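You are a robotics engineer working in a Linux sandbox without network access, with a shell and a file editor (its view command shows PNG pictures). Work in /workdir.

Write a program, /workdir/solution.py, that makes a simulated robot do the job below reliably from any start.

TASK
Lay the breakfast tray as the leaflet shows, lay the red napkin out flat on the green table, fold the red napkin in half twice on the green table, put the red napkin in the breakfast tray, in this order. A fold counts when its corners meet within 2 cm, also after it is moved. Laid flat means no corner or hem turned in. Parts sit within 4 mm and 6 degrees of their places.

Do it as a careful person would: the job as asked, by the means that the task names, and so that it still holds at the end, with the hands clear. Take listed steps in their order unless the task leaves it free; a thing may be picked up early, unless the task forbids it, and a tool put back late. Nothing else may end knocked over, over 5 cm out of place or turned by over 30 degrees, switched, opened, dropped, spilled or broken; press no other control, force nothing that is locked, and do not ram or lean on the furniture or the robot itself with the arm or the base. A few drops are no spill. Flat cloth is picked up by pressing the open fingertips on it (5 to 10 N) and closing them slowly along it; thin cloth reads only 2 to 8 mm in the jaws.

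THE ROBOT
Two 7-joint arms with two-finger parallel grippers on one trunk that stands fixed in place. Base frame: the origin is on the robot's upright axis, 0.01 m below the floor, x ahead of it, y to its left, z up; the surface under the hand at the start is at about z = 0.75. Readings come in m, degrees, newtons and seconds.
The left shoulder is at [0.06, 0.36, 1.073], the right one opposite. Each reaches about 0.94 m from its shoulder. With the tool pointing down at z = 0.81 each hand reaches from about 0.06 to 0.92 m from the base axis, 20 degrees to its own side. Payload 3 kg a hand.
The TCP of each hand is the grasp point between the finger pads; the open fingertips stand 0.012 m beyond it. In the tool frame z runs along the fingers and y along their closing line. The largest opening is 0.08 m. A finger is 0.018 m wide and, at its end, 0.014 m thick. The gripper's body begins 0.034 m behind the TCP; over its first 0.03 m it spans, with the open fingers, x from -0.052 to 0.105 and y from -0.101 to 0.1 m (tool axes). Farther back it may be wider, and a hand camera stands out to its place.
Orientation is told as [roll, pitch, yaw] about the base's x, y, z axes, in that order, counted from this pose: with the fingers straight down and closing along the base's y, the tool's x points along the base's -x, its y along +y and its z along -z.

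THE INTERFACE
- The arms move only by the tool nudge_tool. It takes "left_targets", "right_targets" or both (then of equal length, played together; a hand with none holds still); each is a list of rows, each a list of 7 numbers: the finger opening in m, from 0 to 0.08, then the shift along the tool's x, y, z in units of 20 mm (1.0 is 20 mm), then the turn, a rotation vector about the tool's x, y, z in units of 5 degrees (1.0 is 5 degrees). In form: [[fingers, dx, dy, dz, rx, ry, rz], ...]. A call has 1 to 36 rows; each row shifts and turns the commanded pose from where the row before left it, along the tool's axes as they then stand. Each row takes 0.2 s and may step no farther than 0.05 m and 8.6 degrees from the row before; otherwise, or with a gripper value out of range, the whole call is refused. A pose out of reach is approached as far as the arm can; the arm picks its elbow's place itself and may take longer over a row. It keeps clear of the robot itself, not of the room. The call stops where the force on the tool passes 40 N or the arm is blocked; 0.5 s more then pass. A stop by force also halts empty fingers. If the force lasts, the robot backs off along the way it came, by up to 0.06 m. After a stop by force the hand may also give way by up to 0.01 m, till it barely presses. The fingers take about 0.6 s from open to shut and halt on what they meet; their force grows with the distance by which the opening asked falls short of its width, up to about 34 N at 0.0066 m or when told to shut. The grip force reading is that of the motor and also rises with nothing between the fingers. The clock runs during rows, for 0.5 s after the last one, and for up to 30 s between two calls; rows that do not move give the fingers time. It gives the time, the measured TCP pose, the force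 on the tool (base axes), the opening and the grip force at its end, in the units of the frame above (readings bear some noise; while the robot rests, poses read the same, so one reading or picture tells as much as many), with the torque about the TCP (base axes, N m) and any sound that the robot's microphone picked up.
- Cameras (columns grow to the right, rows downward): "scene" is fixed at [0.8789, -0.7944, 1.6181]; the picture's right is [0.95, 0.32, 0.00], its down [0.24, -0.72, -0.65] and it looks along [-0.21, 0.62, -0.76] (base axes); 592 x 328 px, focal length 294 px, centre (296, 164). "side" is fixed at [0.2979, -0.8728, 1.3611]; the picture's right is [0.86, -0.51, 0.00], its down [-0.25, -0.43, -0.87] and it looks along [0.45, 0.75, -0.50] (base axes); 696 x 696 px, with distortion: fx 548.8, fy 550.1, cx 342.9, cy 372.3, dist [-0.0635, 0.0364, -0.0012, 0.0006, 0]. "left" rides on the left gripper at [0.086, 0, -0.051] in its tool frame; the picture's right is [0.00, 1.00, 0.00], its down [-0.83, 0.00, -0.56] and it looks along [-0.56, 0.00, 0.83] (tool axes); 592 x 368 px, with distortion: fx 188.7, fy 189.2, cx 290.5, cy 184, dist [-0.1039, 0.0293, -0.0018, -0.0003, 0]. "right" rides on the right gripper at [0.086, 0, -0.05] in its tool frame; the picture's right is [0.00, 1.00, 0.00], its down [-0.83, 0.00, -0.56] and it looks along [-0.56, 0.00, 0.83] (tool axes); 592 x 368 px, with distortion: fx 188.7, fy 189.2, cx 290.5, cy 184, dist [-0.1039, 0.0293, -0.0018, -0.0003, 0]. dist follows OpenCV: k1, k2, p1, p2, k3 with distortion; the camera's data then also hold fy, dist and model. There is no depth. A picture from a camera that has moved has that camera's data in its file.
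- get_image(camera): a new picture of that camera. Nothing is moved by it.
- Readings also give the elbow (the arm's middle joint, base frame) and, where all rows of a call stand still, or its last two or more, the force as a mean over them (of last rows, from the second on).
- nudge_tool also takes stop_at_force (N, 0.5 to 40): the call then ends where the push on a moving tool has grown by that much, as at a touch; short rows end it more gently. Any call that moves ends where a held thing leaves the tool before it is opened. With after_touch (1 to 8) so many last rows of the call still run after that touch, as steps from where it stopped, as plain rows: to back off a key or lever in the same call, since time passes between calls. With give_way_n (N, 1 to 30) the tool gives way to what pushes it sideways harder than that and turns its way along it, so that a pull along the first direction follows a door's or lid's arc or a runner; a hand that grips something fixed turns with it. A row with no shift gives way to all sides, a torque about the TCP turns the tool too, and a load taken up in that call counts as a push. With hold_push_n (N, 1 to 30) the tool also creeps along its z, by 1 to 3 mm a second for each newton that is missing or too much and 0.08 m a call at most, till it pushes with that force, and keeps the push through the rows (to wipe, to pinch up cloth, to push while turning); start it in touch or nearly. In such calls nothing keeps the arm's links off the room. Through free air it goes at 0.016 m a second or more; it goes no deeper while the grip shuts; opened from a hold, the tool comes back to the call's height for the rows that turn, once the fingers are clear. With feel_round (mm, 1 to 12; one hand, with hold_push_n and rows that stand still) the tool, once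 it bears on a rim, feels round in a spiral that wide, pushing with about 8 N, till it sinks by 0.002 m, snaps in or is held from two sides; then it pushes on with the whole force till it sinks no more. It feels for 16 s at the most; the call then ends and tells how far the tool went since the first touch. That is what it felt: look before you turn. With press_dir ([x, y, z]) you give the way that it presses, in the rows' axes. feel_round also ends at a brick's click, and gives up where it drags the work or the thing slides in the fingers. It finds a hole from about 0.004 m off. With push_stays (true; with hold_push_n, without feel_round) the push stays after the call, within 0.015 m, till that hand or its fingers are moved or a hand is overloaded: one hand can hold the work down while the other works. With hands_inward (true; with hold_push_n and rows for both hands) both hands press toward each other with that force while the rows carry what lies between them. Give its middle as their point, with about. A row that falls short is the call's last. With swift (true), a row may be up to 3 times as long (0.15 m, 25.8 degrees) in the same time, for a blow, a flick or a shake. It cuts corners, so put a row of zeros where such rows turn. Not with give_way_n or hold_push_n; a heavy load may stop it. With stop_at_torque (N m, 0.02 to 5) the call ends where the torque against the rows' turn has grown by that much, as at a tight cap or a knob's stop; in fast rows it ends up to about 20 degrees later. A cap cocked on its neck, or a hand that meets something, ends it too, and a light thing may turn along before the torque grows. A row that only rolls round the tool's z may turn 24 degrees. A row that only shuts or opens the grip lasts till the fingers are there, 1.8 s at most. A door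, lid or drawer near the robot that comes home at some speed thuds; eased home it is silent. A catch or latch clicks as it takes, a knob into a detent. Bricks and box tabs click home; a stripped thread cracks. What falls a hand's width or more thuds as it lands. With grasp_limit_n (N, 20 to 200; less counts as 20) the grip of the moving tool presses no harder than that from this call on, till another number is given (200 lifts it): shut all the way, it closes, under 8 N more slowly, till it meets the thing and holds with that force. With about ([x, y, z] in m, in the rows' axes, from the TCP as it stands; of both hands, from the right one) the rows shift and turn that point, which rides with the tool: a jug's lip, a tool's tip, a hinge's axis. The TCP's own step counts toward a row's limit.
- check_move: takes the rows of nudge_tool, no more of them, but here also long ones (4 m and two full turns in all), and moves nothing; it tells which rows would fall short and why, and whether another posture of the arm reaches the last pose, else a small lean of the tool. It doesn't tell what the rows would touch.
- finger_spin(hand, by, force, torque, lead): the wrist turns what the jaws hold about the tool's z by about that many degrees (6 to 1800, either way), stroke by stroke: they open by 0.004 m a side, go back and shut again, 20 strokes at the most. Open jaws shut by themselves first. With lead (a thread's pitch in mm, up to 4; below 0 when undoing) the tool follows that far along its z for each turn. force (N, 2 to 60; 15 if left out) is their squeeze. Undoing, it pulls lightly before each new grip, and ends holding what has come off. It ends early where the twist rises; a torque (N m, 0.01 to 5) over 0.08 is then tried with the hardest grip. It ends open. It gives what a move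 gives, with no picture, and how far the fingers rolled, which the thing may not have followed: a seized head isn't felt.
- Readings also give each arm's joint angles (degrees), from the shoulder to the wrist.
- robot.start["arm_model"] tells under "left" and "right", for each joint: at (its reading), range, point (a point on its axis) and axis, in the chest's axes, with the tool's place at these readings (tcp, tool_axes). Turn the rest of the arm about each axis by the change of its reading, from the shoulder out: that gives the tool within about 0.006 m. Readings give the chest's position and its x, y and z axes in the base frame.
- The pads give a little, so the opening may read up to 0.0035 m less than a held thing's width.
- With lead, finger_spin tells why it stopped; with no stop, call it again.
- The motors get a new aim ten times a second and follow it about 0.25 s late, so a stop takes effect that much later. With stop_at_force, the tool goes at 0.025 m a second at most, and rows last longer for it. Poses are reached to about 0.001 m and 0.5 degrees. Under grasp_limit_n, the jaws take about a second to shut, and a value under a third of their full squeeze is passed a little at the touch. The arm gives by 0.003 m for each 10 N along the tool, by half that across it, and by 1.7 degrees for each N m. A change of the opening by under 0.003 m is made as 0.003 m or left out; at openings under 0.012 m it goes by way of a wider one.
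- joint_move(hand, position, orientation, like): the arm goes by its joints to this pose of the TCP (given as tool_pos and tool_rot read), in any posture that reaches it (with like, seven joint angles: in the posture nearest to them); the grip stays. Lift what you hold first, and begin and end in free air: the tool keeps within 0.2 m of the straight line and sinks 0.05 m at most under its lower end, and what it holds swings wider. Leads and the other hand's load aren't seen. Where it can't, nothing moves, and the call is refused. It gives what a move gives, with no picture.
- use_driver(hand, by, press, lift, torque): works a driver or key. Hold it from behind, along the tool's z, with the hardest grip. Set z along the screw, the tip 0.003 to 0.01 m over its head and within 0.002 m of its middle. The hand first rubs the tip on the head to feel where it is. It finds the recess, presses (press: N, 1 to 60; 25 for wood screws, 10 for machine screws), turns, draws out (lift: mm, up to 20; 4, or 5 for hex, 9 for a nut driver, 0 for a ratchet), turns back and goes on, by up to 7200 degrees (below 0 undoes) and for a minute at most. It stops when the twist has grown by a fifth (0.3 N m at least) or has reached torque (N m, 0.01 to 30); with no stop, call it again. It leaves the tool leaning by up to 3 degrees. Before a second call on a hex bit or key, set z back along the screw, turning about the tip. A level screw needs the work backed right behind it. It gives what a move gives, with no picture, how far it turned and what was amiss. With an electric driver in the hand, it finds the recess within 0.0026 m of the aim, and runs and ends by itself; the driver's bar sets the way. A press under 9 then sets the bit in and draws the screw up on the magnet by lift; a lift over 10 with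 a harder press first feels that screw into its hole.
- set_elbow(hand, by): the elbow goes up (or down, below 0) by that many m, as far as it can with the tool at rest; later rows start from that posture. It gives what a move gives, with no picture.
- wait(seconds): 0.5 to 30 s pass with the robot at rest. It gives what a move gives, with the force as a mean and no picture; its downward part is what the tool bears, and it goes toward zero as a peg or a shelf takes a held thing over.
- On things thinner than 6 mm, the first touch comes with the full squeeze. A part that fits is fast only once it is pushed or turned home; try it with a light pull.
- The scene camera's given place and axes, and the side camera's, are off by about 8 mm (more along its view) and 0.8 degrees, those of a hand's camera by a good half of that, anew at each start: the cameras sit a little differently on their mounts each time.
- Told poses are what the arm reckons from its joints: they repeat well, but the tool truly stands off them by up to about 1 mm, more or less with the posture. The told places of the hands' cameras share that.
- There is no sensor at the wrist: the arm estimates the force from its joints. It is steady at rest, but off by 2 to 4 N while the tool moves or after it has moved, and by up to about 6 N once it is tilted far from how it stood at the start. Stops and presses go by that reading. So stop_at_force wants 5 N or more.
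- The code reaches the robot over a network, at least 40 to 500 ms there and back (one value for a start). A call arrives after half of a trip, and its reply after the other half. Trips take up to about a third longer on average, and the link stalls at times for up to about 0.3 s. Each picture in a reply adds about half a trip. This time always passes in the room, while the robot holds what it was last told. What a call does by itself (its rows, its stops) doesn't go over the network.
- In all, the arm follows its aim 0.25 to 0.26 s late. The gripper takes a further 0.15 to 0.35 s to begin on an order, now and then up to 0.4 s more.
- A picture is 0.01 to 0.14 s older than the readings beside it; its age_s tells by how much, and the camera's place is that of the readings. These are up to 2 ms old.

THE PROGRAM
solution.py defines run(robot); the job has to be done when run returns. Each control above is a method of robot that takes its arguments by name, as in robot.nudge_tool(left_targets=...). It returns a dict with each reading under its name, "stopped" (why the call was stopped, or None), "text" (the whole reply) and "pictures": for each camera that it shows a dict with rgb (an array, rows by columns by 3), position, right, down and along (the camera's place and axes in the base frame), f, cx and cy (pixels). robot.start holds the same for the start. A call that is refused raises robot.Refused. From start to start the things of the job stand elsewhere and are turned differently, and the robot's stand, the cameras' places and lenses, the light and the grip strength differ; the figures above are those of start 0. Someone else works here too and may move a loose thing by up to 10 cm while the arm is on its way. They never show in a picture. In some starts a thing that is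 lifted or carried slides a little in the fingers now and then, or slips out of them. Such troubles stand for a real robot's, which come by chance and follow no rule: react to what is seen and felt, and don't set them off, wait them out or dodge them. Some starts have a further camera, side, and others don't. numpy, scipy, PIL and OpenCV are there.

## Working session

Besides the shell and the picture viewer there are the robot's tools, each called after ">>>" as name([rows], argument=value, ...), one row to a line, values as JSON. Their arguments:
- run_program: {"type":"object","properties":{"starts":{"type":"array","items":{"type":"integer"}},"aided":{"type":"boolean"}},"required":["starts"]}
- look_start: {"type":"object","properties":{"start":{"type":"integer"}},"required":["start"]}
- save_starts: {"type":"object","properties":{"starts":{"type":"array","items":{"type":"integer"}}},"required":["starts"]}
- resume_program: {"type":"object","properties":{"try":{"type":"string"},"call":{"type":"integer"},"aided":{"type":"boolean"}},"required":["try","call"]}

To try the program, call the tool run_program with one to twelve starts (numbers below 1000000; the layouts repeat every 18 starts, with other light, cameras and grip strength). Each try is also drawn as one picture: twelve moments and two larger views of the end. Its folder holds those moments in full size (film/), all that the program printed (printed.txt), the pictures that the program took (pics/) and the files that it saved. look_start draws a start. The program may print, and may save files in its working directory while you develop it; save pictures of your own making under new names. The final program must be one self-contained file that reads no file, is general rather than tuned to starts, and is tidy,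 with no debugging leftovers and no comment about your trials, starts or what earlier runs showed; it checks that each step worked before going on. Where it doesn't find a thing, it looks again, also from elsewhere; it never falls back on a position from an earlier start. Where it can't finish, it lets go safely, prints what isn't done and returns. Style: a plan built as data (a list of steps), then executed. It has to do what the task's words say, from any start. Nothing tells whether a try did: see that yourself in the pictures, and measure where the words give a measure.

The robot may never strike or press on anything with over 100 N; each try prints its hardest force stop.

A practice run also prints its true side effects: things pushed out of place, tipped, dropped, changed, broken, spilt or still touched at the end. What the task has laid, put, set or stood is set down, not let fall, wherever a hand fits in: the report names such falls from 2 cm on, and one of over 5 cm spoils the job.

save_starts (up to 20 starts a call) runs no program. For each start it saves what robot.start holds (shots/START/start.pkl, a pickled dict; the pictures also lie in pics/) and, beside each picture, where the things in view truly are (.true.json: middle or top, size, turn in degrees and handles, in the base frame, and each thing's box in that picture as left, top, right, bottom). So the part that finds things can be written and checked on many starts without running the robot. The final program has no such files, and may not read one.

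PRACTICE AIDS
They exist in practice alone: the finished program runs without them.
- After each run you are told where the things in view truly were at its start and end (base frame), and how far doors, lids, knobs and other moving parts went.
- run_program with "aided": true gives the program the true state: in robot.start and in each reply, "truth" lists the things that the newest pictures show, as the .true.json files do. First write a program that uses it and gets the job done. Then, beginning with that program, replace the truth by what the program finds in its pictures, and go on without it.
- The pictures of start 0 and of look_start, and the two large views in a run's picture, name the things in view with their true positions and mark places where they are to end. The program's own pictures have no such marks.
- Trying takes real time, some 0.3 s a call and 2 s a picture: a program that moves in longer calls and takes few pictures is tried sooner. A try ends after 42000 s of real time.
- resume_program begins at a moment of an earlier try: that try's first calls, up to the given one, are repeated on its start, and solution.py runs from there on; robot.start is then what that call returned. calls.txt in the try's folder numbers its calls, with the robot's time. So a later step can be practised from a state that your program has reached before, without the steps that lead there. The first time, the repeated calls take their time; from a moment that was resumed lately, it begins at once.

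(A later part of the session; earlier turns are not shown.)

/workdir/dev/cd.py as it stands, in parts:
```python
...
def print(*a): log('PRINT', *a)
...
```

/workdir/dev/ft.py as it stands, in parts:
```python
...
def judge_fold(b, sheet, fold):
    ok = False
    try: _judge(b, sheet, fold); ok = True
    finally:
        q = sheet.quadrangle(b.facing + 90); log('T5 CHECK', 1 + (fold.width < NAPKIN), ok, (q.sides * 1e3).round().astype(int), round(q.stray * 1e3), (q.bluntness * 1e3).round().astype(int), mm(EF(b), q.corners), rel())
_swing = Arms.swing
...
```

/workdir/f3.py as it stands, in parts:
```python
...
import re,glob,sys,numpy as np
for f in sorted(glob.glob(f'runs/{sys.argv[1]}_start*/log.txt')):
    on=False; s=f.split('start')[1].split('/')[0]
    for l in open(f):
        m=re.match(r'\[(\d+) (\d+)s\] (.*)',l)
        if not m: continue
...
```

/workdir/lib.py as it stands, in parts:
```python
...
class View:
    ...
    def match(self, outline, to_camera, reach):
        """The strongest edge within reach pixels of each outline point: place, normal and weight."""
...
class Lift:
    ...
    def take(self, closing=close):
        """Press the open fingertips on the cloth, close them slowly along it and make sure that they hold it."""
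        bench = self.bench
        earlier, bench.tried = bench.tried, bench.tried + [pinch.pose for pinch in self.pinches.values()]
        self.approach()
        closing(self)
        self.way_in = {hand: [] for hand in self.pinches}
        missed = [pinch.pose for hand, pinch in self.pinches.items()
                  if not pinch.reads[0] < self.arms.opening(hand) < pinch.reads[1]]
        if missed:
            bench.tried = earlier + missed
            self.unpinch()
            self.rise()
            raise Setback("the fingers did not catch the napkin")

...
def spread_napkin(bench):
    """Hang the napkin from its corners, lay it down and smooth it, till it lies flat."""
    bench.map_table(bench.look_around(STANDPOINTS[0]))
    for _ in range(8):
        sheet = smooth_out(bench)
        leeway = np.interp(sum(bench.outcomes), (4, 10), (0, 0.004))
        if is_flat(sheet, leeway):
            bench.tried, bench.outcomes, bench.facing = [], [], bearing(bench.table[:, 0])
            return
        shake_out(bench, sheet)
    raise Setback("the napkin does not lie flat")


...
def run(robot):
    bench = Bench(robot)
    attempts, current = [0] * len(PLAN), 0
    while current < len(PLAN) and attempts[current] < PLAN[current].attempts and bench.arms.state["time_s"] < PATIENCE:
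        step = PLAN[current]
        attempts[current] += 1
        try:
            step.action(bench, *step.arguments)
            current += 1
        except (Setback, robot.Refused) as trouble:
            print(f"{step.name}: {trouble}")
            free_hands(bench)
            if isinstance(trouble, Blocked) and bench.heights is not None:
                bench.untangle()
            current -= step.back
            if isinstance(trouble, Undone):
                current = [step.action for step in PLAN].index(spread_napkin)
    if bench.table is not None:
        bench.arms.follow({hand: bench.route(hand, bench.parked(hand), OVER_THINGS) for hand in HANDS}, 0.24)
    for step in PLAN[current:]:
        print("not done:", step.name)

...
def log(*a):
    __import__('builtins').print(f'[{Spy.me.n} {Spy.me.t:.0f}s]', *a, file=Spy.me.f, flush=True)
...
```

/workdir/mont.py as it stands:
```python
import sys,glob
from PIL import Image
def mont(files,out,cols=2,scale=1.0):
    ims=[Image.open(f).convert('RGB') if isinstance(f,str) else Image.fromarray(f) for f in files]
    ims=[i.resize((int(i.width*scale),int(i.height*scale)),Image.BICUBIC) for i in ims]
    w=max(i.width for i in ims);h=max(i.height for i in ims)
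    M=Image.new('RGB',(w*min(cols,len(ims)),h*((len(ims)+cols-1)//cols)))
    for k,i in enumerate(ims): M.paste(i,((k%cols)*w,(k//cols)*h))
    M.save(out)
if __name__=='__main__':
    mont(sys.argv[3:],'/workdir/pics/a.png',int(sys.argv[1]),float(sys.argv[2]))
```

>>> run_program(starts=[100,106,91,101,93,102,103,90,98,95], aided=true)

```text
start 100: the program ran to its end; ended at 2384 s after 1191 calls; force stops 0; side effects: none; picture: runs/142_start100/film.png
truly, at the start (base frame, m): blue juice glass middle [0.653, 0.185, 0.78], turned -46.0 degrees; white egg cup middle [0.465, 0.211, 0.765], turned 55.0 degrees; small honey jar middle [0.385, 0.039, 0.762], turned -172.0 degrees; salt shaker middle [0.368, 0.197, 0.771], turned -148.0 degrees; white egg middle [0.635, 0.03, 0.759], turned 80.0 degrees; red napkin middle [0.472, -0.13, 0.76], its own corners [[0.403, -0.066, 0.739], [0.387, -0.183, 0.742], [0.461, -0.231, 0.75], [0.555, -0.049, 0.739]], 27% lying open; green table top [0.563, -0.142, 0.739], turned -91.0 degrees; breakfast tray top [0.371, -0.462, 0.745], turned -91.0 degrees; breakfast tray leaflet middle [0.754, -0.312, 0.871], turned -90.0 degrees; breakfast tray middle [0.405, -0.463, 0.748], turned -91.0 degrees
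truly, at the end (base frame, m): blue juice glass middle [0.527, -0.385, 0.786], turned -47.0 degrees; white egg cup middle [0.526, -0.446, 0.771], turned -50.0 degrees; small honey jar middle [0.526, -0.502, 0.768], turned -127.0 degrees; salt shaker middle [0.524, -0.555, 0.777], turned -103.0 degrees; white egg middle [0.526, -0.446, 0.809], turned 148.0 degrees; red napkin middle [0.378, -0.003, 0.739], its own corners [[0.201, 0.186, 0.736], [0.192, -0.178, 0.726], [0.553, -0.186, 0.739], [0.566, 0.173, 0.746]], 96% lying open; green table top [0.563, -0.142, 0.739], turned -91.0 degrees; breakfast tray top [0.371, -0.462, 0.745], turned -91.0 degrees; breakfast tray middle [0.405, -0.463, 0.748], turned -91.0 degrees; egg rest middle [0.323, 0.274, 0.746], turned -91.0 degrees

start 106: the program ran to its end; ended at 3613 s after 1481 calls; force stops 0; side effects: none; picture: runs/142_start106/film.png
truly, at the start (base frame, m): blue juice glass middle [0.547, -0.073, 0.776], turned -153.0 degrees; white egg cup middle [0.672, 0.115, 0.761], turned 38.0 degrees; small honey jar middle [0.32, 0.161, 0.758], turned -108.0 degrees; salt shaker middle [0.397, -0.092, 0.767], turned 39.0 degrees; white egg middle [0.46, 0.041, 0.755], turned 99.0 degrees; red napkin middle [0.55, -0.278, 0.755], its own corners [[0.537, -0.172, 0.736], [0.448, -0.267, 0.743], [0.504, -0.334, 0.765], [0.629, -0.262, 0.736]], 26% lying open; green table top [0.607, -0.263, 0.736], turned -95.0 degrees; breakfast tray top [0.396, -0.571, 0.741], turned -95.0 degrees; egg rest middle [0.393, 0.167, 0.742], turned -95.0 degrees; breakfast tray middle [0.43, -0.574, 0.744], turned -95.0 degrees
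truly, at the end (base frame, m): blue juice glass middle [0.547, -0.437, 0.782], turned -144.0 degrees; white egg cup middle [0.548, -0.495, 0.767], turned -74.0 degrees; small honey jar middle [0.55, -0.553, 0.764], turned -63.0 degrees; salt shaker middle [0.551, -0.604, 0.773], turned 101.0 degrees; white egg middle [0.548, -0.495, 0.806], turned 132.0 degrees; red napkin middle [0.608, -0.076, 0.737], its own corners [[0.479, -0.303, 0.744], [0.829, -0.21, 0.745], [0.743, 0.142, 0.739], [0.388, 0.053, 0.752]], 99% lying open; green table top [0.607, -0.263, 0.736], turned -95.0 degrees; breakfast tray top [0.394, -0.519, 0.741], turned -89.0 degrees; breakfast tray leaflet middle [0.79, -0.514, 0.868], turned -89.0 degrees; egg rest middle [0.393, 0.167, 0.742], turned -95.0 degrees

start 91: the program ran to its end; ended at 2907 s after 1829 calls; force stops 0; side effects: red napkin on the floor; picture: runs/142_start91/film.png
truly, at the start (base frame, m): blue juice glass middle [0.43, 0.242, 0.772], turned -88.0 degrees; white egg cup middle [0.526, 0.386, 0.757], turned -163.0 degrees; small honey jar middle [0.363, 0.365, 0.754], turned -6.0 degrees; salt shaker middle [0.702, 0.493, 0.763], turned -78.0 degrees; white egg middle [0.682, 0.326, 0.751], turned 84.0 degrees; red napkin middle [0.609, 0.094, 0.751], its own corners [[0.534, 0.153, 0.732], [0.517, 0.068, 0.736], [0.593, 0.049, 0.756], [0.701, 0.126, 0.732]], 27% lying open; green table top [0.659, 0.087, 0.731], turned -78.0 degrees; breakfast tray top [0.545, -0.269, 0.737], turned -78.0 degrees; egg rest middle [0.331, 0.438, 0.738], turned -78.0 degrees; breakfast tray middle [0.578, -0.262, 0.74], turned -78.0 degrees; breakfast tray leaflet middle [0.881, -0.11, 0.864], turned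 -80.0 degrees
truly, at the end (base frame, m): blue juice glass middle [0.68, -0.16, 0.778], turned -87.0 degrees; white egg cup middle [0.691, -0.218, 0.763], turned 107.0 degrees; small honey jar middle [0.703, -0.275, 0.76], turned 54.0 degrees; salt shaker middle [0.714, -0.325, 0.769], turned -3.0 degrees; white egg middle [0.691, -0.218, 0.801], turned 162.0 degrees; red napkin middle [0.257, -0.085, 0.03], its own corners [[0.211, -0.124, 0.075], [0.319, -0.168, -0.007], [0.311, -0.177, -0.008], [0.195, -0.07, 0.088]], 23% lying open; green table top [0.659, 0.087, 0.731], turned -78.0 degrees; breakfast tray top [0.545, -0.269, 0.737], turned -78.0 degrees; egg rest middle [0.331, 0.438, 0.738], turned -78.0 degrees

start 101: the program ran to its end; ended at 2091 s after 1019 calls; force stops 0; side effects: none; picture: runs/142_start101/film.png
truly, at the start (base frame, m): blue juice glass middle [0.69, 0.158, 0.775], turned 138.0 degrees; white egg cup middle [0.7, 0.368, 0.76], turned 107.0 degrees; small honey jar middle [0.317, 0.18, 0.757], turned 57.0 degrees; salt shaker middle [0.509, 0.31, 0.766], turned 9.0 degrees; white egg middle [0.595, 0.274, 0.754], turned -123.0 degrees; red napkin middle [0.553, 0.045, 0.754], its own corners [[0.477, 0.12, 0.746], [0.458, 0.017, 0.737], [0.521, -0.022, 0.755], [0.635, 0.11, 0.734]], 26% lying open; green table top [0.617, 0.005, 0.734], turned -84.0 degrees; breakfast tray top [0.471, -0.339, 0.74], turned -84.0 degrees; breakfast tray middle [0.505, -0.335, 0.743], turned -84.0 degrees; egg rest middle [0.323, 0.384, 0.741], turned -84.0 degrees; breakfast tray leaflet middle [0.846, -0.22, 0.867], turned -89.0 degrees
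truly, at the end (base frame, m): blue juice glass middle [0.615, -0.243, 0.781], turned 138.0 degrees; white egg cup middle [0.623, -0.302, 0.766], turned -12.0 degrees; small honey jar middle [0.629, -0.359, 0.763], turned 102.0 degrees; salt shaker middle [0.635, -0.411, 0.772], turned 55.0 degrees; white egg middle [0.623, -0.301, 0.804], turned 156.0 degrees; red napkin middle [0.475, -0.339, 0.744], its own corners [[0.375, -0.264, 0.746], [0.38, -0.252, 0.748], [0.377, -0.27, 0.743], [0.377, -0.265, 0.742]], 25% lying open; green table top [0.617, 0.005, 0.734], turned -84.0 degrees; breakfast tray top [0.471, -0.339, 0.74], turned -84.0 degrees; egg rest middle [0.323, 0.384, 0.741], turned -84.0 degrees; breakfast tray middle [0.505, -0.335, 0.743], turned -84.0 degrees

start 93: the program ran to its end; ended at 1102 s after 575 calls; force stops 0; side effects: none; picture: runs/142_start93/film.png
truly, at the start (base frame, m): blue juice glass middle [0.78, 0.011, 0.777], turned -34.0 degrees; white egg cup middle [0.47, -0.039, 0.762], turned -177.0 degrees; small honey jar middle [0.583, -0.082, 0.759], turned 128.0 degrees; salt shaker middle [0.365, -0.073, 0.768], turned 156.0 degrees; white egg middle [0.653, -0.022, 0.756], turned -167.0 degrees; red napkin middle [0.613, -0.358, 0.758], its own corners [[0.588, -0.242, 0.757], [0.525, -0.368, 0.739], [0.591, -0.407, 0.76], [0.705, -0.35, 0.737]], 26% lying open; green table top [0.662, -0.311, 0.736], turned -87.0 degrees; breakfast tray top [0.494, -0.644, 0.742], turned -87.0 degrees; egg rest middle [0.393, 0.087, 0.743], turned -87.0 degrees; breakfast tray middle [0.528, -0.642, 0.745], turned -87.0 degrees
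truly, at the end (base frame, m): blue juice glass middle [0.645, -0.558, 0.783], turned -35.0 degrees; white egg cup middle [0.648, -0.617, 0.768], turned 78.0 degrees; small honey jar middle [0.65, -0.675, 0.765], turned 174.0 degrees; salt shaker middle [0.652, -0.726, 0.774], turned -159.0 degrees; white egg middle [0.648, -0.617, 0.806], turned 153.0 degrees; red napkin middle [0.498, -0.642, 0.745], its own corners [[0.401, -0.561, 0.744], [0.401, -0.556, 0.743], [0.411, -0.567, 0.749], [0.408, -0.557, 0.749]], 25% lying open; green table top [0.662, -0.311, 0.736], turned -87.0 degrees; breakfast tray top [0.494, -0.644, 0.742], turned -87.0 degrees; breakfast tray middle [0.528, -0.643, 0.745], turned -87.0 degrees; egg rest middle [0.393, 0.087, 0.743], turned -87.0 degrees

start 102: the program ran to its end; ended at 3288 s after 1708 calls; force stops 0; side effects: red napkin on the floor; picture: runs/142_start102/film.png
truly, at the start (base frame, m): blue juice glass middle [0.415, 0.173, 0.78], turned 135.0 degrees; white egg cup middle [0.519, 0.329, 0.765], turned 177.0 degrees; small honey jar middle [0.582, 0.158, 0.762], turned 178.0 degrees; salt shaker middle [0.358, 0.264, 0.771], turned 96.0 degrees; white egg middle [0.713, 0.264, 0.759], turned -61.0 degrees; red napkin middle [0.472, 0.002, 0.76], its own corners [[0.479, 0.105, 0.75], [0.388, 0.028, 0.743], [0.431, -0.035, 0.777], [0.567, 0.044, 0.746]], 24% lying open; green table top [0.615, -0.044, 0.74], turned -86.0 degrees; breakfast tray top [0.452, -0.38, 0.745], turned -86.0 degrees; egg rest middle [0.338, 0.349, 0.746], turned -86.0 degrees; breakfast tray middle [0.486, -0.378, 0.748], turned -86.0 degrees; breakfast tray leaflet middle [0.82, -0.263, 0.872], turned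 -85.0 degrees
truly, at the end (base frame, m): blue juice glass middle [0.602, -0.29, 0.786], turned 135.0 degrees; white egg cup middle [0.605, -0.349, 0.771], turned 70.0 degrees; small honey jar middle [0.609, -0.406, 0.768], turned -137.0 degrees; salt shaker middle [0.612, -0.459, 0.777], turned 141.0 degrees; white egg middle [0.605, -0.349, 0.81], turned -164.0 degrees; red napkin middle [0.283, 0.148, 0.016], its own corners [[0.387, 0.212, 0.0], [0.138, 0.12, 0.052], [0.456, 0.158, 0.006], [0.28, 0.152, 0.006]], 25% lying open; green table top [0.615, -0.044, 0.74], turned -86.0 degrees; breakfast tray top [0.452, -0.38, 0.745], turned -86.0 degrees; egg rest middle [0.338, 0.349, 0.746], turned -86.0 degrees; breakfast tray middle [0.486, -0.378, 0.748], turned -86.0 degrees

start 103: the program ran to its end; ended at 3640 s after 1731 calls; force stops 0; side effects: none; picture: runs/142_start103/film.png
truly, at the start (base frame, m): blue juice glass middle [0.501, 0.172, 0.787], turned -94.0 degrees; white egg cup middle [0.742, 0.306, 0.772], turned 131.0 degrees; small honey jar middle [0.677, 0.501, 0.769], turned 96.0 degrees; salt shaker middle [0.489, 0.397, 0.778], turned 104.0 degrees; white egg middle [0.442, 0.244, 0.765], turned 108.0 degrees; red napkin middle [0.569, 0.08, 0.768], its own corners [[0.497, 0.145, 0.746], [0.503, 0.043, 0.75], [0.58, -0.041, 0.746], [0.648, 0.176, 0.746]], 29% lying open; green table top [0.722, 0.068, 0.746], turned -85.0 degrees; breakfast tray top [0.564, -0.271, 0.752], turned -85.0 degrees; breakfast tray middle [0.598, -0.268, 0.755], turned -85.0 degrees; egg rest middle [0.439, 0.456, 0.753], turned -85.0 degrees; breakfast tray leaflet middle [0.963, -0.117, 0.878], turned -85.0 degrees
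truly, at the end (base frame, m): blue juice glass middle [0.713, -0.179, 0.793], turned -82.0 degrees; white egg cup middle [0.716, -0.237, 0.778], turned 27.0 degrees; small honey jar middle [0.722, -0.294, 0.775], turned 112.0 degrees; salt shaker middle [0.725, -0.347, 0.784], turned 152.0 degrees; white egg middle [0.716, -0.237, 0.816], turned 155.0 degrees; red napkin middle [0.722, 0.077, 0.752], its own corners [[0.786, -0.098, 0.751], [0.778, -0.096, 0.75], [0.851, 0.166, 0.746], [0.817, 0.263, 0.746]], 44% lying open; green table top [0.722, 0.068, 0.746], turned -85.0 degrees; breakfast tray top [0.564, -0.271, 0.752], turned -85.0 degrees; breakfast tray middle [0.598, -0.268, 0.755], turned -85.0 degrees; breakfast tray leaflet middle [0.963, -0.117, 0.878], turned -85.0 degrees; egg rest middle [0.439, 0.456, 0.753], turned -85.0 degrees

start 90: the program ran to its end; ended at 2217 s after 1184 calls; force stops 0; side effects: none; picture: runs/142_start90/film.png
truly, at the start (base frame, m): blue juice glass middle [0.636, 0.372, 0.787], turned 84.0 degrees; white egg cup middle [0.741, 0.224, 0.772], turned 115.0 degrees; small honey jar middle [0.476, 0.151, 0.769], turned 161.0 degrees; salt shaker middle [0.774, 0.345, 0.778], turned -172.0 degrees; white egg middle [0.527, 0.315, 0.766], turned -96.0 degrees; red napkin middle [0.654, 0.116, 0.767], its own corners [[0.615, 0.212, 0.747], [0.565, 0.089, 0.751], [0.684, -0.049, 0.747], [0.733, 0.235, 0.803]], 33% lying open; green table top [0.765, 0.029, 0.746], turned -89.0 degrees; breakfast tray top [0.586, -0.299, 0.752], turned -89.0 degrees; egg rest middle [0.509, 0.435, 0.753], turned -89.0 degrees; breakfast tray middle [0.62, -0.299, 0.755], turned -89.0 degrees
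truly, at the end (base frame, m): blue juice glass middle [0.741, -0.218, 0.793], turned 79.0 degrees; white egg cup middle [0.743, -0.275, 0.778], turned 30.0 degrees; small honey jar middle [0.742, -0.333, 0.775], turned -154.0 degrees; salt shaker middle [0.743, -0.383, 0.784], turned -130.0 degrees; white egg middle [0.743, -0.275, 0.816], turned 168.0 degrees; red napkin middle [0.591, -0.299, 0.755], its own corners [[0.498, -0.211, 0.753], [0.509, -0.209, 0.759], [0.51, -0.204, 0.759], [0.5, -0.21, 0.753]], 27% lying open; green table top [0.765, 0.029, 0.746], turned -89.0 degrees; breakfast tray top [0.587, -0.299, 0.752], turned -89.0 degrees; egg rest middle [0.509, 0.435, 0.753], turned -89.0 degrees

start 98: the program ran to its end; ended at 2100 s after 1046 calls; force stops 0; side effects: none; picture: runs/142_start98/film.png
truly, at the start (base frame, m): blue juice glass middle [0.684, 0.289, 0.787], turned -95.0 degrees; white egg cup middle [0.555, 0.289, 0.772], turned -84.0 degrees; small honey jar middle [0.484, 0.189, 0.769], turned -155.0 degrees; salt shaker middle [0.777, 0.237, 0.778], turned 175.0 degrees; white egg middle [0.412, 0.023, 0.766], turned 4.0 degrees; red napkin middle [0.546, -0.047, 0.768], its own corners [[0.501, 0.039, 0.747], [0.456, -0.044, 0.753], [0.526, -0.077, 0.789], [0.648, -0.014, 0.747]], 27% lying open; green table top [0.648, -0.122, 0.746], turned -95.0 degrees; breakfast tray top [0.436, -0.429, 0.752], turned -95.0 degrees; egg rest middle [0.435, 0.309, 0.753], turned -95.0 degrees; breakfast tray leaflet middle [0.852, -0.369, 0.879], turned -97.0 degrees; breakfast tray middle [0.469, -0.432, 0.755], turned -95.0 degrees
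truly, at the end (base frame, m): blue juice glass middle [0.597, -0.364, 0.793], turned -95.0 degrees; white egg cup middle [0.593, -0.423, 0.778], turned 173.0 degrees; small honey jar middle [0.587, -0.48, 0.775], turned -110.0 degrees; salt shaker middle [0.582, -0.533, 0.784], turned -142.0 degrees; white egg middle [0.593, -0.423, 0.817], turned -155.0 degrees; red napkin middle [0.434, -0.428, 0.756], its own corners [[0.356, -0.33, 0.76], [0.356, -0.329, 0.757], [0.354, -0.336, 0.755], [0.355, -0.333, 0.754]], 25% lying open; green table top [0.648, -0.122, 0.746], turned -95.0 degrees; breakfast tray top [0.436, -0.43, 0.752], turned -95.0 degrees; breakfast tray middle [0.469, -0.433, 0.755], turned -95.0 degrees; egg rest middle [0.435, 0.309, 0.753], turned -95.0 degrees

start 95: the program ran to its end; ended at 1416 s after 691 calls; force stops 0; side effects: none; picture: runs/142_start95/film.png
truly, at the start (base frame, m): blue juice glass middle [0.608, 0.106, 0.774], turned 62.0 degrees; white egg cup middle [0.808, 0.168, 0.759], turned 113.0 degrees; small honey jar middle [0.694, 0.241, 0.756], turned -146.0 degrees; salt shaker middle [0.564, 0.214, 0.765], turned -49.0 degrees; white egg middle [0.412, 0.123, 0.752], turned 116.0 degrees; red napkin middle [0.566, -0.08, 0.753], its own corners [[0.534, 0.01, 0.736], [0.477, -0.071, 0.735], [0.527, -0.112, 0.758], [0.64, -0.084, 0.733]], 25% lying open; green table top [0.666, -0.147, 0.733], turned -101.0 degrees; breakfast tray top [0.422, -0.43, 0.739], turned -101.0 degrees; egg rest middle [0.5, 0.304, 0.74], turned -101.0 degrees; breakfast tray middle [0.455, -0.437, 0.742], turned -101.0 degrees; breakfast tray leaflet middle [0.816, -0.408, 0.865], turned -103.0 degrees
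truly, at the end (base frame, m): blue juice glass middle [0.589, -0.382, 0.78], turned 62.0 degrees; white egg cup middle [0.577, -0.44, 0.765], turned -8.0 degrees; small honey jar middle [0.567, -0.496, 0.762], turned -116.0 degrees; salt shaker middle [0.556, -0.547, 0.771], turned -19.0 degrees; white egg middle [0.578, -0.44, 0.803], turned 139.0 degrees; red napkin middle [0.42, -0.429, 0.742], its own corners [[0.35, -0.324, 0.741], [0.347, -0.321, 0.741], [0.351, -0.33, 0.746], [0.351, -0.327, 0.744]], 25% lying open; green table top [0.666, -0.147, 0.733], turned -101.0 degrees; breakfast tray top [0.422, -0.43, 0.739], turned -101.0 degrees; breakfast tray middle [0.456, -0.437, 0.742], turned -101.0 degrees; egg rest middle [0.5, 0.304, 0.74], turned -101.0 degrees
```

```bash
cd /workdir && cp -r src src_old12
cat > sq.py <<'EOF'
"""sequence of napkin actions per start: sq.py RUN [starts]"""
import re,glob,sys
for f in sorted(glob.glob(f'runs/{sys.argv[1]}_start*/log.txt'),key=lambda s:int(s.split('start')[1].split('/')[0])):
    st=f.split('start')[1].split('/')[0]
    if sys.argv[2:] and st not in sys.argv[2:]: continue
    out=[]; want=False; last=''
    for l in open(f):
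        m=re.match(r'\[(\d+) (\d+)s\] (.*)',l)
        if not m: continue
        n,t,x=m.groups()
        if x.startswith('HANG2'): w=x.split(); out.append(w[1][0].upper()+('v' if int(w[2])>90 else '^'))
        elif x.startswith('PINCH') and 'MISS' in x: out.append('x')
        elif x.startswith('lay '):
            want=True
            if re.search(r'(79|80)\.\d',x): out.append('one')
        elif x.startswith('sheet') and want and ']],' in x: out.append('='+x.split(']],')[1].split(',')[0].strip()[2:]); want=False
        elif "'FLAT'" in x: out.append(f'\n   | {n}FLAT@{t}')
        elif 'T5 CHECK' in x:
            w=x.split(); r=sorted(eval(x[x.rindex('['):])) if x.endswith(']') and not x.endswith(']]') else [0,0]
            out.append(f'{n}F{w[2]}{"" if w[3]=="True" else "!"}'+str(r[:2] if w[2]=='1' else r[-1:]).replace(' ',''))
        elif 'TWIST' in x: out.append('@' if 'True' in x else '@no')
        elif 'T9 DONE' in x: out.append(f'DONE@{t}')
        elif x.startswith('PRINT') and not any(k in x for k in('did not catch the napkin','nowhere','askew','not lie flat','not done')):
            s='<'+' '.join(x.split()[-2:])[:14]+'>'
            out.append('"' if last==s and out[-1][-1] in '">' else n+s); last=s
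    print(st+':',' '.join(out).replace(' =','=').replace(' "','"'))
EOF
python sq.py 142
```

```text
90: one=46=4=72=41=38=47=45=58 @=92 
   | 571FLAT@1060 612F1[4,7] 645<its shape> @=48=86=9 @=98=89 @=91=96=8=94=98 
   | 1034FLAT@1965 1076F1[7,15] 1137F2[20] 1150F2[17] 1183F2[15] DONE@2214
91: one=24 one=22 one=29=67=84=9 @=89=88 @=6 @no=77=76 x=87 @=92=92 
   | 693FLAT@1471 736F1[7,15] 786<hem neatly>"""""" 1102<measured one> 1112<in view>
93: one=33=45=52 x=6 @=86 @=91=97 
   | 421FLAT@823 462F1[1,7] 527F2[13] 540F2[14] 574F2[16] DONE@1098
95: one=39 226<measured one> one=21 one=33=46=89=93=93=98=98 
   | 538FLAT@1132 581F1[6,8] 642F2[7] 655F2[7] 690F2[11] DONE@1412
98: one=34=36=54=94=99=98=88=93=88 @=81=95=94 
   | 646FLAT@1331 688F1[4,4] 752F2[13] 765F2[12] 800F2![21] one=22=53=97 
   | 891FLAT@1819 934F1[6,16] 997F2[13] 1010F2[12] 1045F2[8] DONE@2096
100: one=38=72=95=97 
   | 313FLAT@645 351<hem neatly> 357<measured one> 409<hem neatly> 414<fell short> 467<hem neatly> 472<measured one> 525<hem neatly> 530<measured one> 583<hem neatly> 588<measured one> 642<hem neatly> 647<fell short> 700<hem neatly> 706<measured one> 759<hem neatly> 764<fell short> 817<hem neatly> 822<measured one> 875<hem neatly> 880<measured one> 933<hem neatly> 938<fell short> 991<hem neatly> 996<measured one> 1049<hem neatly> 1054<measured one> 1107<hem neatly> 1112<measured one> 1166<hem neatly> 1171<fell short>
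101: one=39=55=92=87=85 @=97=94=99=75=97=99 @ @=94=9=96 x=79=96=94 
   | 857FLAT@1798 909F1[5,9] 972F2[20] 985F2[20] 1018F2[19] DONE@2087
102: one=33=51 x=42=34 340<measured one>"=39=36=59 one=34=5=63 x @ @=79 @ @=84 @=76=85 x=93=9=71=99 
   | 897FLAT@2011 935<hem neatly> 967<measured one>""""" 1194<hem neatly> 1234<measured one> 1244<in view>
103: 35<measured one>" 180<fell short> one=29 x one=5 x=46=49=95 x @ @=85=97 @=87 @=77=88 @=98=92=9=81 x=94=87=79=96=97=95=95 @ @=96=91 x @=84=97=98=99=97=75=86=98 
   | 1585FLAT@3360 1627F1[5,6] 1661<its shape> @=48=44
106: one=27 x=39 x @=62 @=84=81 x=87=92=84 @=92=96=77=96 
   | 645FLAT@1570 672<hem neatly> 729F1[9,21] 825F2[27] 838F2[26] 874F2![25] 892<measured one> one=18 one=32=43=94 @=96=98=97=98=78=92=95=91 @ @=87 @=93=96
```

```bash
cd /workdir && grep -h "measured one" runs/142_start100/log.txt | head -2 | cut -c1-330; cat > ex.sh <<'EOF'
#!/bin/sh
# ex.sh RUN [START [from to]]
grep -hE "VARIANT|[ '][FT][0-9][ ']|Error|Setback|SETBACK|passed its|leant|CANNOT|  ! " runs/${1}_start${2:-*}/log.txt | awk -F'[[ ]' -v a=${3:-0} -v b=${4:-99999} '$2+0>=a && $2+0<=b' | sed -E "s/^\[([0-9]*) [0-9]*s\]/\1/; s/[,']//g; s/ [a-z_]* \(T/ T/; s/out of reach approached as far as the arm can/OOR/g; s/ \(1 is at the shoulder\)//g" | cut -c1-${W:-230}
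EOF
./ex.sh 142 100 313 420; echo; ./ex.sh 142 91 736 900
```

```text
[356 723s]   ! nudge_tool ['stopped in row 2 (left hand): the arm was blocked (arm near the other arm); the commanded pose is now the measured one']
[357 724s] SETBACK in bring_to_edge stopped in row 1 (left hand): the arm was blocked (arm near the other arm); the commanded pose is now the measured one
323 T0 True 29 [[42 189 3] [41 -166 1] [406 -178 0] [408 186 7]] [355 516 366 366 509 363])
333 T0 True 0 [[-20 180 -5] [-18 -181 -8] [343 -185 0] [347 176 7]] [361 515 366 361 510 361])
336 T1 [[[-19 158] [-20 -159]] [[349 172] [343 -191]]] [[-20 180 -5] [-18 -181 -8] [343 -185 0] [347 176 7]] [361 515 366 361 510 361] [0.216 0.0 0.739])
336 T1 lean [19 20])
341   ! nudge_tool ["right hand OOR: row 6 (row 6: the arm would meet the robots body; short by 0.005 m and 3.0 degrees)"]
342   ! nudge_tool ["right hand OOR: row 1 (row 1: the arm would meet the robots body; short by 0.009 m and 4.0 degrees)"]
346 T2 4 r30 [[-8 177 18] [-8 -181 9] [343 -185 0] [347 176 7]] [80.0 80.0] 
351 T2 7 r26 [[4 175 30] [-2 -174 35] [343 -185 0] [347 176 7]] [1.8 12.6] ([[19 0 3] [19 -4 10]] [[-69 -15 132 166 -66 22 41] [-65 -15 131 167 -56 22 37]])
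351 SETBACK in fold_napkin the fingers did not catch the hem neatly
355   ! nudge_tool [left hand OOR: row 6 (row 6: the arm would meet the other arm; short by 0.013 m and 0.0 degrees) right hand OOR: row 6 (row 6: the arm would meet the other arm; short by
356   ! nudge_tool [stopped in row 2 (left hand): the arm was blocked (arm near the other arm); the commanded pose is now the measured one]
357   ! nudge_tool [left hand OOR: row 1 (row 1: the arm would meet the other arm; short by 0.013 m and 0.0 degrees) right hand OOR: row 1 (row 1: the arm would meet the other arm; short by
357 SETBACK in bring_to_edge stopped in row 1 (left hand): the arm was blocked (arm near the other arm); the commanded pose is now the measured one
359   ! nudge_tool [stopped in row 1 (left hand): the arm was blocked (arm near the other arm); the commanded pose is now the measured one]
382 T0 True 1 [[35 183 7] [37 -185 1] [399 -176 0] [401 178 7]] [367 511 365 362 514 354])
392 T0 True -1 [[-22 185 -2] [-18 -180 -12] [342 -178 0] [346 182 7]] [365 514 368 360 514 360])
395 T1 [[[-18 165] [-18 -164]] [[349 177] [341 -183]]] [[-22 185 -2] [-18 -180 -12] [342 -178 0] [346 182 7]] [365 514 368 360 514 360] [0.216 0.0 0.739])
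395 T1 lean [21 21])
397   ! swing refused right [-45 50 85 150 -95 65]
399   ! nudge_tool ["right hand OOR: row 6 (row 6: the arm would meet the robots body; short by 0.005 m and 3.0 degrees)"]
400   ! nudge_tool ["right hand OOR: row 1 (row 1: the arm would meet the robots body; short by 0.007 m and 3.0 degrees)"]
404 T2 4 r29 [[-9 181 18] [-18 -180 -12] [342 -178 0] [346 182 7]] [80.0 79.6] 
409 T2 7 r26 [[3 182 31] [-19 -179 -12] [342 -178 0] [346 182 7]] [1.8 0.0] ([[19 0 4] [7 -39 -23]] [[-72 -14 134 167 -64 23 39] [-74 -14 138 167 -60 25 39]])
409 SETBACK in fold_napkin the fingers did not catch the hem neatly
413   ! nudge_tool [stopped in row 6 (left hand): the arm was blocked (arm near the other arm); the commanded pose is now the measured one]
414   ! nudge_tool [left hand OOR: row 1 (row 1: the arm would meet the other arm; short by 0.014 m and 0.0 degrees) right hand OOR: row 1 (row 1: the arm would meet the other arm; short by
414 SETBACK in bring_to_edge the arm fell short
416   ! nudge_tool [stopped in row 1 (left hand): the arm was blocked (arm near the other arm); the commanded pose is now the measured one]

736 T5 CHECK 1 True [183 374 185 372] 4 [4 4 3 6] [[362 186] [179 195] [173 -179] [358 -185]] [371 357 7 15 374 360]
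746 T0 True 50 [[185 279 1] [464 32 10] [456 45 7] [184 280 7]] [372 358 6 15 375 360])
747   ! set_elbow [left hand OOR: row 1]
757 T0 True 41 [[47 188 1] [415 173 10] [401 176 8] [44 186 7]] [369 355 7 14 371 357])
768 T0 True 5 [[-11 94 -17] [345 109 10] [331 113 8] [-18 92 -17]] [357 344 7 14 364 350])
771 T1 [[[-25 74] [-21 -68]] [[348 108] [351 -71]]] [[-11 94 -17] [345 109 10] [331 113 8] [-18 92 -17]] [357 344 7 14 364 350] [0.317 -0.0 0.731])
771 T1 lean [2 -1])
781 T2 4 r39 [[-14 91 -16] [345 109 10] [331 113 8] [-15 84 17]] [79.5 80.0] 
786 T2 7 r25 [[-18 89 -15] [345 109 10] [331 113 8] [-5 80 33]] [14.4 2.1] ([[6 -6 15] [-148 -7 15]] [[-23 50 67 152 -106 65 52] [-34 56 66 152 -122 58 29]])
786 SETBACK in fold_napkin the fingers did not catch the hem neatly
801 T0 True -3 [[33 178 1] [405 175 11] [393 179 8] [29 176 5]] [372 359 6 13 376 364])
812 T0 True 1 [[-7 98 -14] [351 103 11] [338 106 9] [-12 95 -16]] [359 346 5 13 364 351])
815 T1 [[[-22 74] [-16 -65]] [[355 103] [351 -78]]] [[-7 98 -14] [351 103 11] [338 106 9] [-12 95 -16]] [359 346 5 13 364 351] [0.317 -0.0 0.731])
815 T1 lean [3 -2])
825 T2 4 r39 [[-10 92 4] [351 103 11] [338 106 9] [-15 91 14]] [80.0 80.0] 
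830 T2 7 r25 [[10 88 13] [349 104 11] [336 108 9] [1 71 37]] [3.6 2.1] ([[-2 0 17] [-136 1 13]] [[-22 49 67 151 -105 64 52] [-33 56 66 152 -123 57 29]])
830 SETBACK in fold_napkin the fingers did not catch the hem neatly
845 T0 True -2 [[33 179 1] [407 175 11] [396 179 9] [34 170 12]] [375 363 15 12 373 362])
856 T0 True 2 [[-5 95 -18] [350 99 11] [338 102 8] [-16 85 -11]] [356 344 17 12 367 355])
859 T1 [[[-23 72] [-21 -66]] [[355 100] [347 -81]]] [[-5 95 -18] [350 99 11] [338 102 8] [-16 85 -11]] [356 344 17 12 367 355] [0.317 -0.0 0.731])
859 T1 lean [2 -1])
869 T2 4 r39 [[-8 91 3] [350 99 11] [338 102 8] [-15 81 19]] [79.8 79.5] 
874 T2 7 r25 [[10 85 16] [346 102 11] [336 104 9] [0 68 39]] [3.6 2.1] ([[-4 0 19] [-134 0 16]] [[-22 50 67 152 -106 64 52] [-33 56 66 152 -123 57 29]])
874 SETBACK in fold_napkin the fingers did not catch the hem neatly
889 T0 True -2 [[28 178 1] [403 176 11] [393 179 8] [30 169 12]] [375 364 15 11 373 362])
900 T0 True 1 [[-3 101 -18] [350 104 11] [339 106 9] [-13 91 -9]] [354 343 17 11 364 353])
```

```bash
cd /workdir && cat > sp.py <<'EOF'
"""sp.py cols scale RUN_start a b [RUN_start a b ...]: shots between calls"""
import sys,glob,cv2,numpy as np
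from mont import mont
ims=[]; A=sys.argv[3:]
for d,a,b in zip(A[::3],A[1::3],A[2::3]):
    for f in sorted(glob.glob(f'runs/{d}/shot_*.png')):
        n=int(f[-8:-4])
        if int(a)<=n<=int(b):
            im=cv2.imread(f)[...,::-1].copy(); cv2.putText(im,f'{d.split("start")[1]}:{n}',(4,22),0,.7,(255,255,0),2); ims.append(im)
mont(ims,'pics/a.png',int(sys.argv[1]),float(sys.argv[2]))
EOF
python sp.py 4 .9 142_start91 775 835 142_start102 920 936 142_start106 660 673 142_start100 340 352;  ./ex.sh 142 102 897 990; echo;  ./ex.sh 142 106 645 830
```

```text
907 T0 True 30 [[410 187 1] [414 -180 1] [43 -182 6] [43 188 1]] [367 520 367 371 522 370])
917 T0 True 0 [[349 182 1] [351 -184 1] [-13 -187 -8] [-5 180 -15]] [367 517 355 365 511 367])
920 T1 [[[-21 162] [-21 -166]] [[351 181] [348 -187]]] [[349 182 1] [351 -184 1] [-13 -187 -8] [-5 180 -15]] [367 517 355 365 511 367] [0.261 0.007 0.739])
920 T1 lean [23 19])
930 T2 4 r37 [[349 182 1] [351 -184 1] [-11 -186 14] [-7 175 10]] [79.8 80.0] 
935 T2 7 r26 [[348 183 1] [351 -184 1] [2 -182 34] [3 177 22]] [12.0 1.9] ([[15 -4 -4] [19 0 7]] [[-64 -21 125 165 -47 20 26] [-72 -20 126 163 -70 16 36]])
935 SETBACK in fold_napkin the fingers did not catch the hem neatly
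950 T0 True 0 [[401 184 1] [405 -177 1] [34 -185 7] [33 188 1]] [361 521 368 371 521 373])
960 T0 True 0 [[350 183 1] [352 -183 1] [-15 -185 -8] [-4 183 -17]] [367 519 355 367 511 368])
963 T1 [[[-19 166] [-20 -166]] [[353 182] [347 -185]]] [[350 183 1] [352 -183 1] [-15 -185 -8] [-4 183 -17]] [367 519 355 367 511 368] [0.261 0.007 0.739])
963 T1 lean [23 19])
967   ! nudge_tool ["stopped in row 5 (right hand): the arm was blocked (arm near the robots body); the commanded pose is now the measured one"]
967 SETBACK in fold_napkin stopped in row 5 (right hand): the arm was blocked (arm near the robots body); the commanded pose is now the measured one
986 T0 True 0 [[400 184 1] [405 -176 1] [33 -184 7] [32 188 1]] [360 521 368 372 521 373])

655 T0 True -22 [[-17 187 -6] [348 186 0] [352 -188 3] [-14 -184 -15]] [364 526 371 374 518 367])
658 T1 [[[-24 170] [-21 -166]] [[345 184] [348 -189]]] [[-17 187 -6] [348 186 0] [352 -188 3] [-14 -184 -15]] [364 526 371 374 518 367] [0.271 -0.08 0.736])
658 T1 lean [12 30])
660   ! swing refused right [-45 50 85 150 -95 65]
667 T2 4 r40 [[-15 188 11] [348 186 0] [352 -188 3] [-10 -182 10]] [80.0 80.0] 
672 T2 7 r25 [[2 187 32] [348 186 0] [352 -188 3] [0 -181 25]] [1.8 14.7] ([[19 -1 7] [16 -6 -1]] [[-20 44 67 154 -102 64 41] [-86 -16 135 168 -62 27 32]])
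672 SETBACK in fold_napkin the fingers did not catch the hem neatly
688 T0 True 1 [[35 183 0] [399 183 0] [410 -185 2] [40 -189 0]] [364 525 372 368 517 370])
698 T0 True -1 [[-16 187 -9] [346 184 0] [351 -188 3] [-12 -183 -16]] [362 525 370 372 513 364])
701 T1 [[[-18 171] [-16 -167]] [[344 182] [347 -189]]] [[-16 187 -9] [346 184 0] [351 -188 3] [-12 -183 -16]] [362 525 370 372 513 364] [0.271 -0.08 0.736])
701 T1 lean [12 30])
703   ! swing refused right [-45 50 85 150 -95 65]
710 T2 4 r40 [[-16 187 12] [346 184 0] [351 -188 3] [-13 -183 11]] [80.0 80.0] 
715 T2 7 r25 [[2 184 34] [346 184 0] [350 -189 3] [0 -176 40]] [1.8 1.8] ([[15 0 11] [17 0 13]] [[-22 47 68 155 -104 66 40] [-84 -17 133 168 -62 26 32]])
721 T3 [[325 177 25] [350 180 0] [368 -195 0] [334 -174 33]] [1.8 1.8] [[344 185] [352 -185]] [[15 0 10] [19 0 13]] [[-18 69 60 97 -75 70 -24] [-124 -45 142 119 0 37 -62]]
725 T4 [[342 180 1] [351 180 0] [368 -194 2] [365 -177 14]] [9 375 358 374 358 21])
726   ! set_elbow [right hand OOR: row 1]
729 T5 CHECK 1 True [182 378 182 377] 4 [2 3 3 2] [[347 181] [165 173] [183 -204] [365 -195]] [9 375 358 374 358 21]
739 T0 True 48 [[171 95 1] [178 101 0] [470 -136 2] [454 -127 14]] [9 378 360 376 358 22])
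740   ! set_elbow [right hand OOR: row 1]
745 CANNOT left hand would fall short: row 9 (row 9: the arm would meet the other arm; short by 0.012 m and 0.0 degrees; another posture of the arm reaches the last pose)
751   ! nudge_tool [the left wrist leant on something up to 44 N stopped in row 5 (left hand): the arm was blocked (hand on the other arm); the commanded pose is now the measured one]
752   ! nudge_tool [left hand OOR: row 1 (row 1: the arm would meet the other arm; short by 0.008 m and 0.0 degrees) the left wrist leant on something up to 6 N]
753 T0 True 39 [[150 90 1] [158 95 0] [462 -107 1] [447 -99 14]] [9 368 351 365 348 22])
754   ! set_elbow [right hand OOR: row 1]
759 CANNOT left hand would fall short: row 12 (row 12: the arm would meet the other arm; short by 0.007 m and 3.0 degrees; another posture of the arm reaches the last pose)
761 CANNOT left hand would fall short: row 9 (row 9: the arm would meet the other arm; short by 0.012 m and 0.0 degrees; another posture of the arm reaches the last pose)
767   ! nudge_tool [the left wrist leant on something up to 27 N stopped in row 6 (right hand): the arm was blocked; the commanded pose is now the measured one]
768   ! nudge_tool [the right forearm leant on something up to 11 N]
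768 T0 True 34 [[117 73 1] [125 80 0] [458 -84 1] [442 -78 14]] [11 376 359 371 354 22])
769   ! set_elbow [right hand OOR: row 1]
774 CANNOT left hand would fall short: row 9 (row 9: the arm would meet the other arm; short by 0.012 m and 0.0 degrees; another posture of the arm reaches the last pose)
776 CANNOT left hand would fall short: row 8 (row 8: the arm would meet the other arm; short by 0.012 m and 0.0 degrees; another posture of the arm reaches the last pose)
779   ! nudge_tool [left hand OOR: row 11 (row 11: the arm would meet the other arm; short by 0.021 m and 0.0 degrees)]
784 T0 True 27 [[37 -4 1] [41 6 0] [413 2 1] [395 0 14]] [11 376 358 372 354 22])
794 T0 True 0 [[-23 70 -10] [-17 80 -11] [354 84 1] [337 81 14]] [12 377 360 371 355 21])
797 T1 [[[-23 65] [-23 -82]] [[352 83] [354 -100]]] [[-23 70 -10] [-17 80 -11] [354 84 1] [337 81 14]] [12 377 360 371 355 21] [0.279 0.01 0.736])
797 T1 lean [1 1])
807 T2 4 r39 [[-19 65 26] [-17 78 15] [354 84 1] [337 81 14]] [79.9 79.4] 
812 T2 7 r24 [[-3 61 45] [0 74 36] [354 84 1] [337 81 14]] [2.2 2.2] ([[9 -1 16] [-142 1 30]] [[-26 46 67 156 -114 57 43] [-23 49 69 156 -109 64 52]])
818 T3 [[338 60 38] [337 73 29] [361 84 0] [350 84 5]] [2.2 2.9] [[356 87] [359 -97]] [[8 -1 16] [-136 -3 28]] [[-21 69 60 98 -71 60 -29] [-30 70 63 105 -76 61 -19]]
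822 T4 [[373 68 4] [367 75 12] [361 84 0] [351 84 5]] [12 21 27 17 20 11])
825 T5 CHECK 2 True [192 184 184 189] 4 [16  4  5  6] [[376 85] [184 81] [178 -103] [362 -104]] [14 21 27 18 20 11]
```

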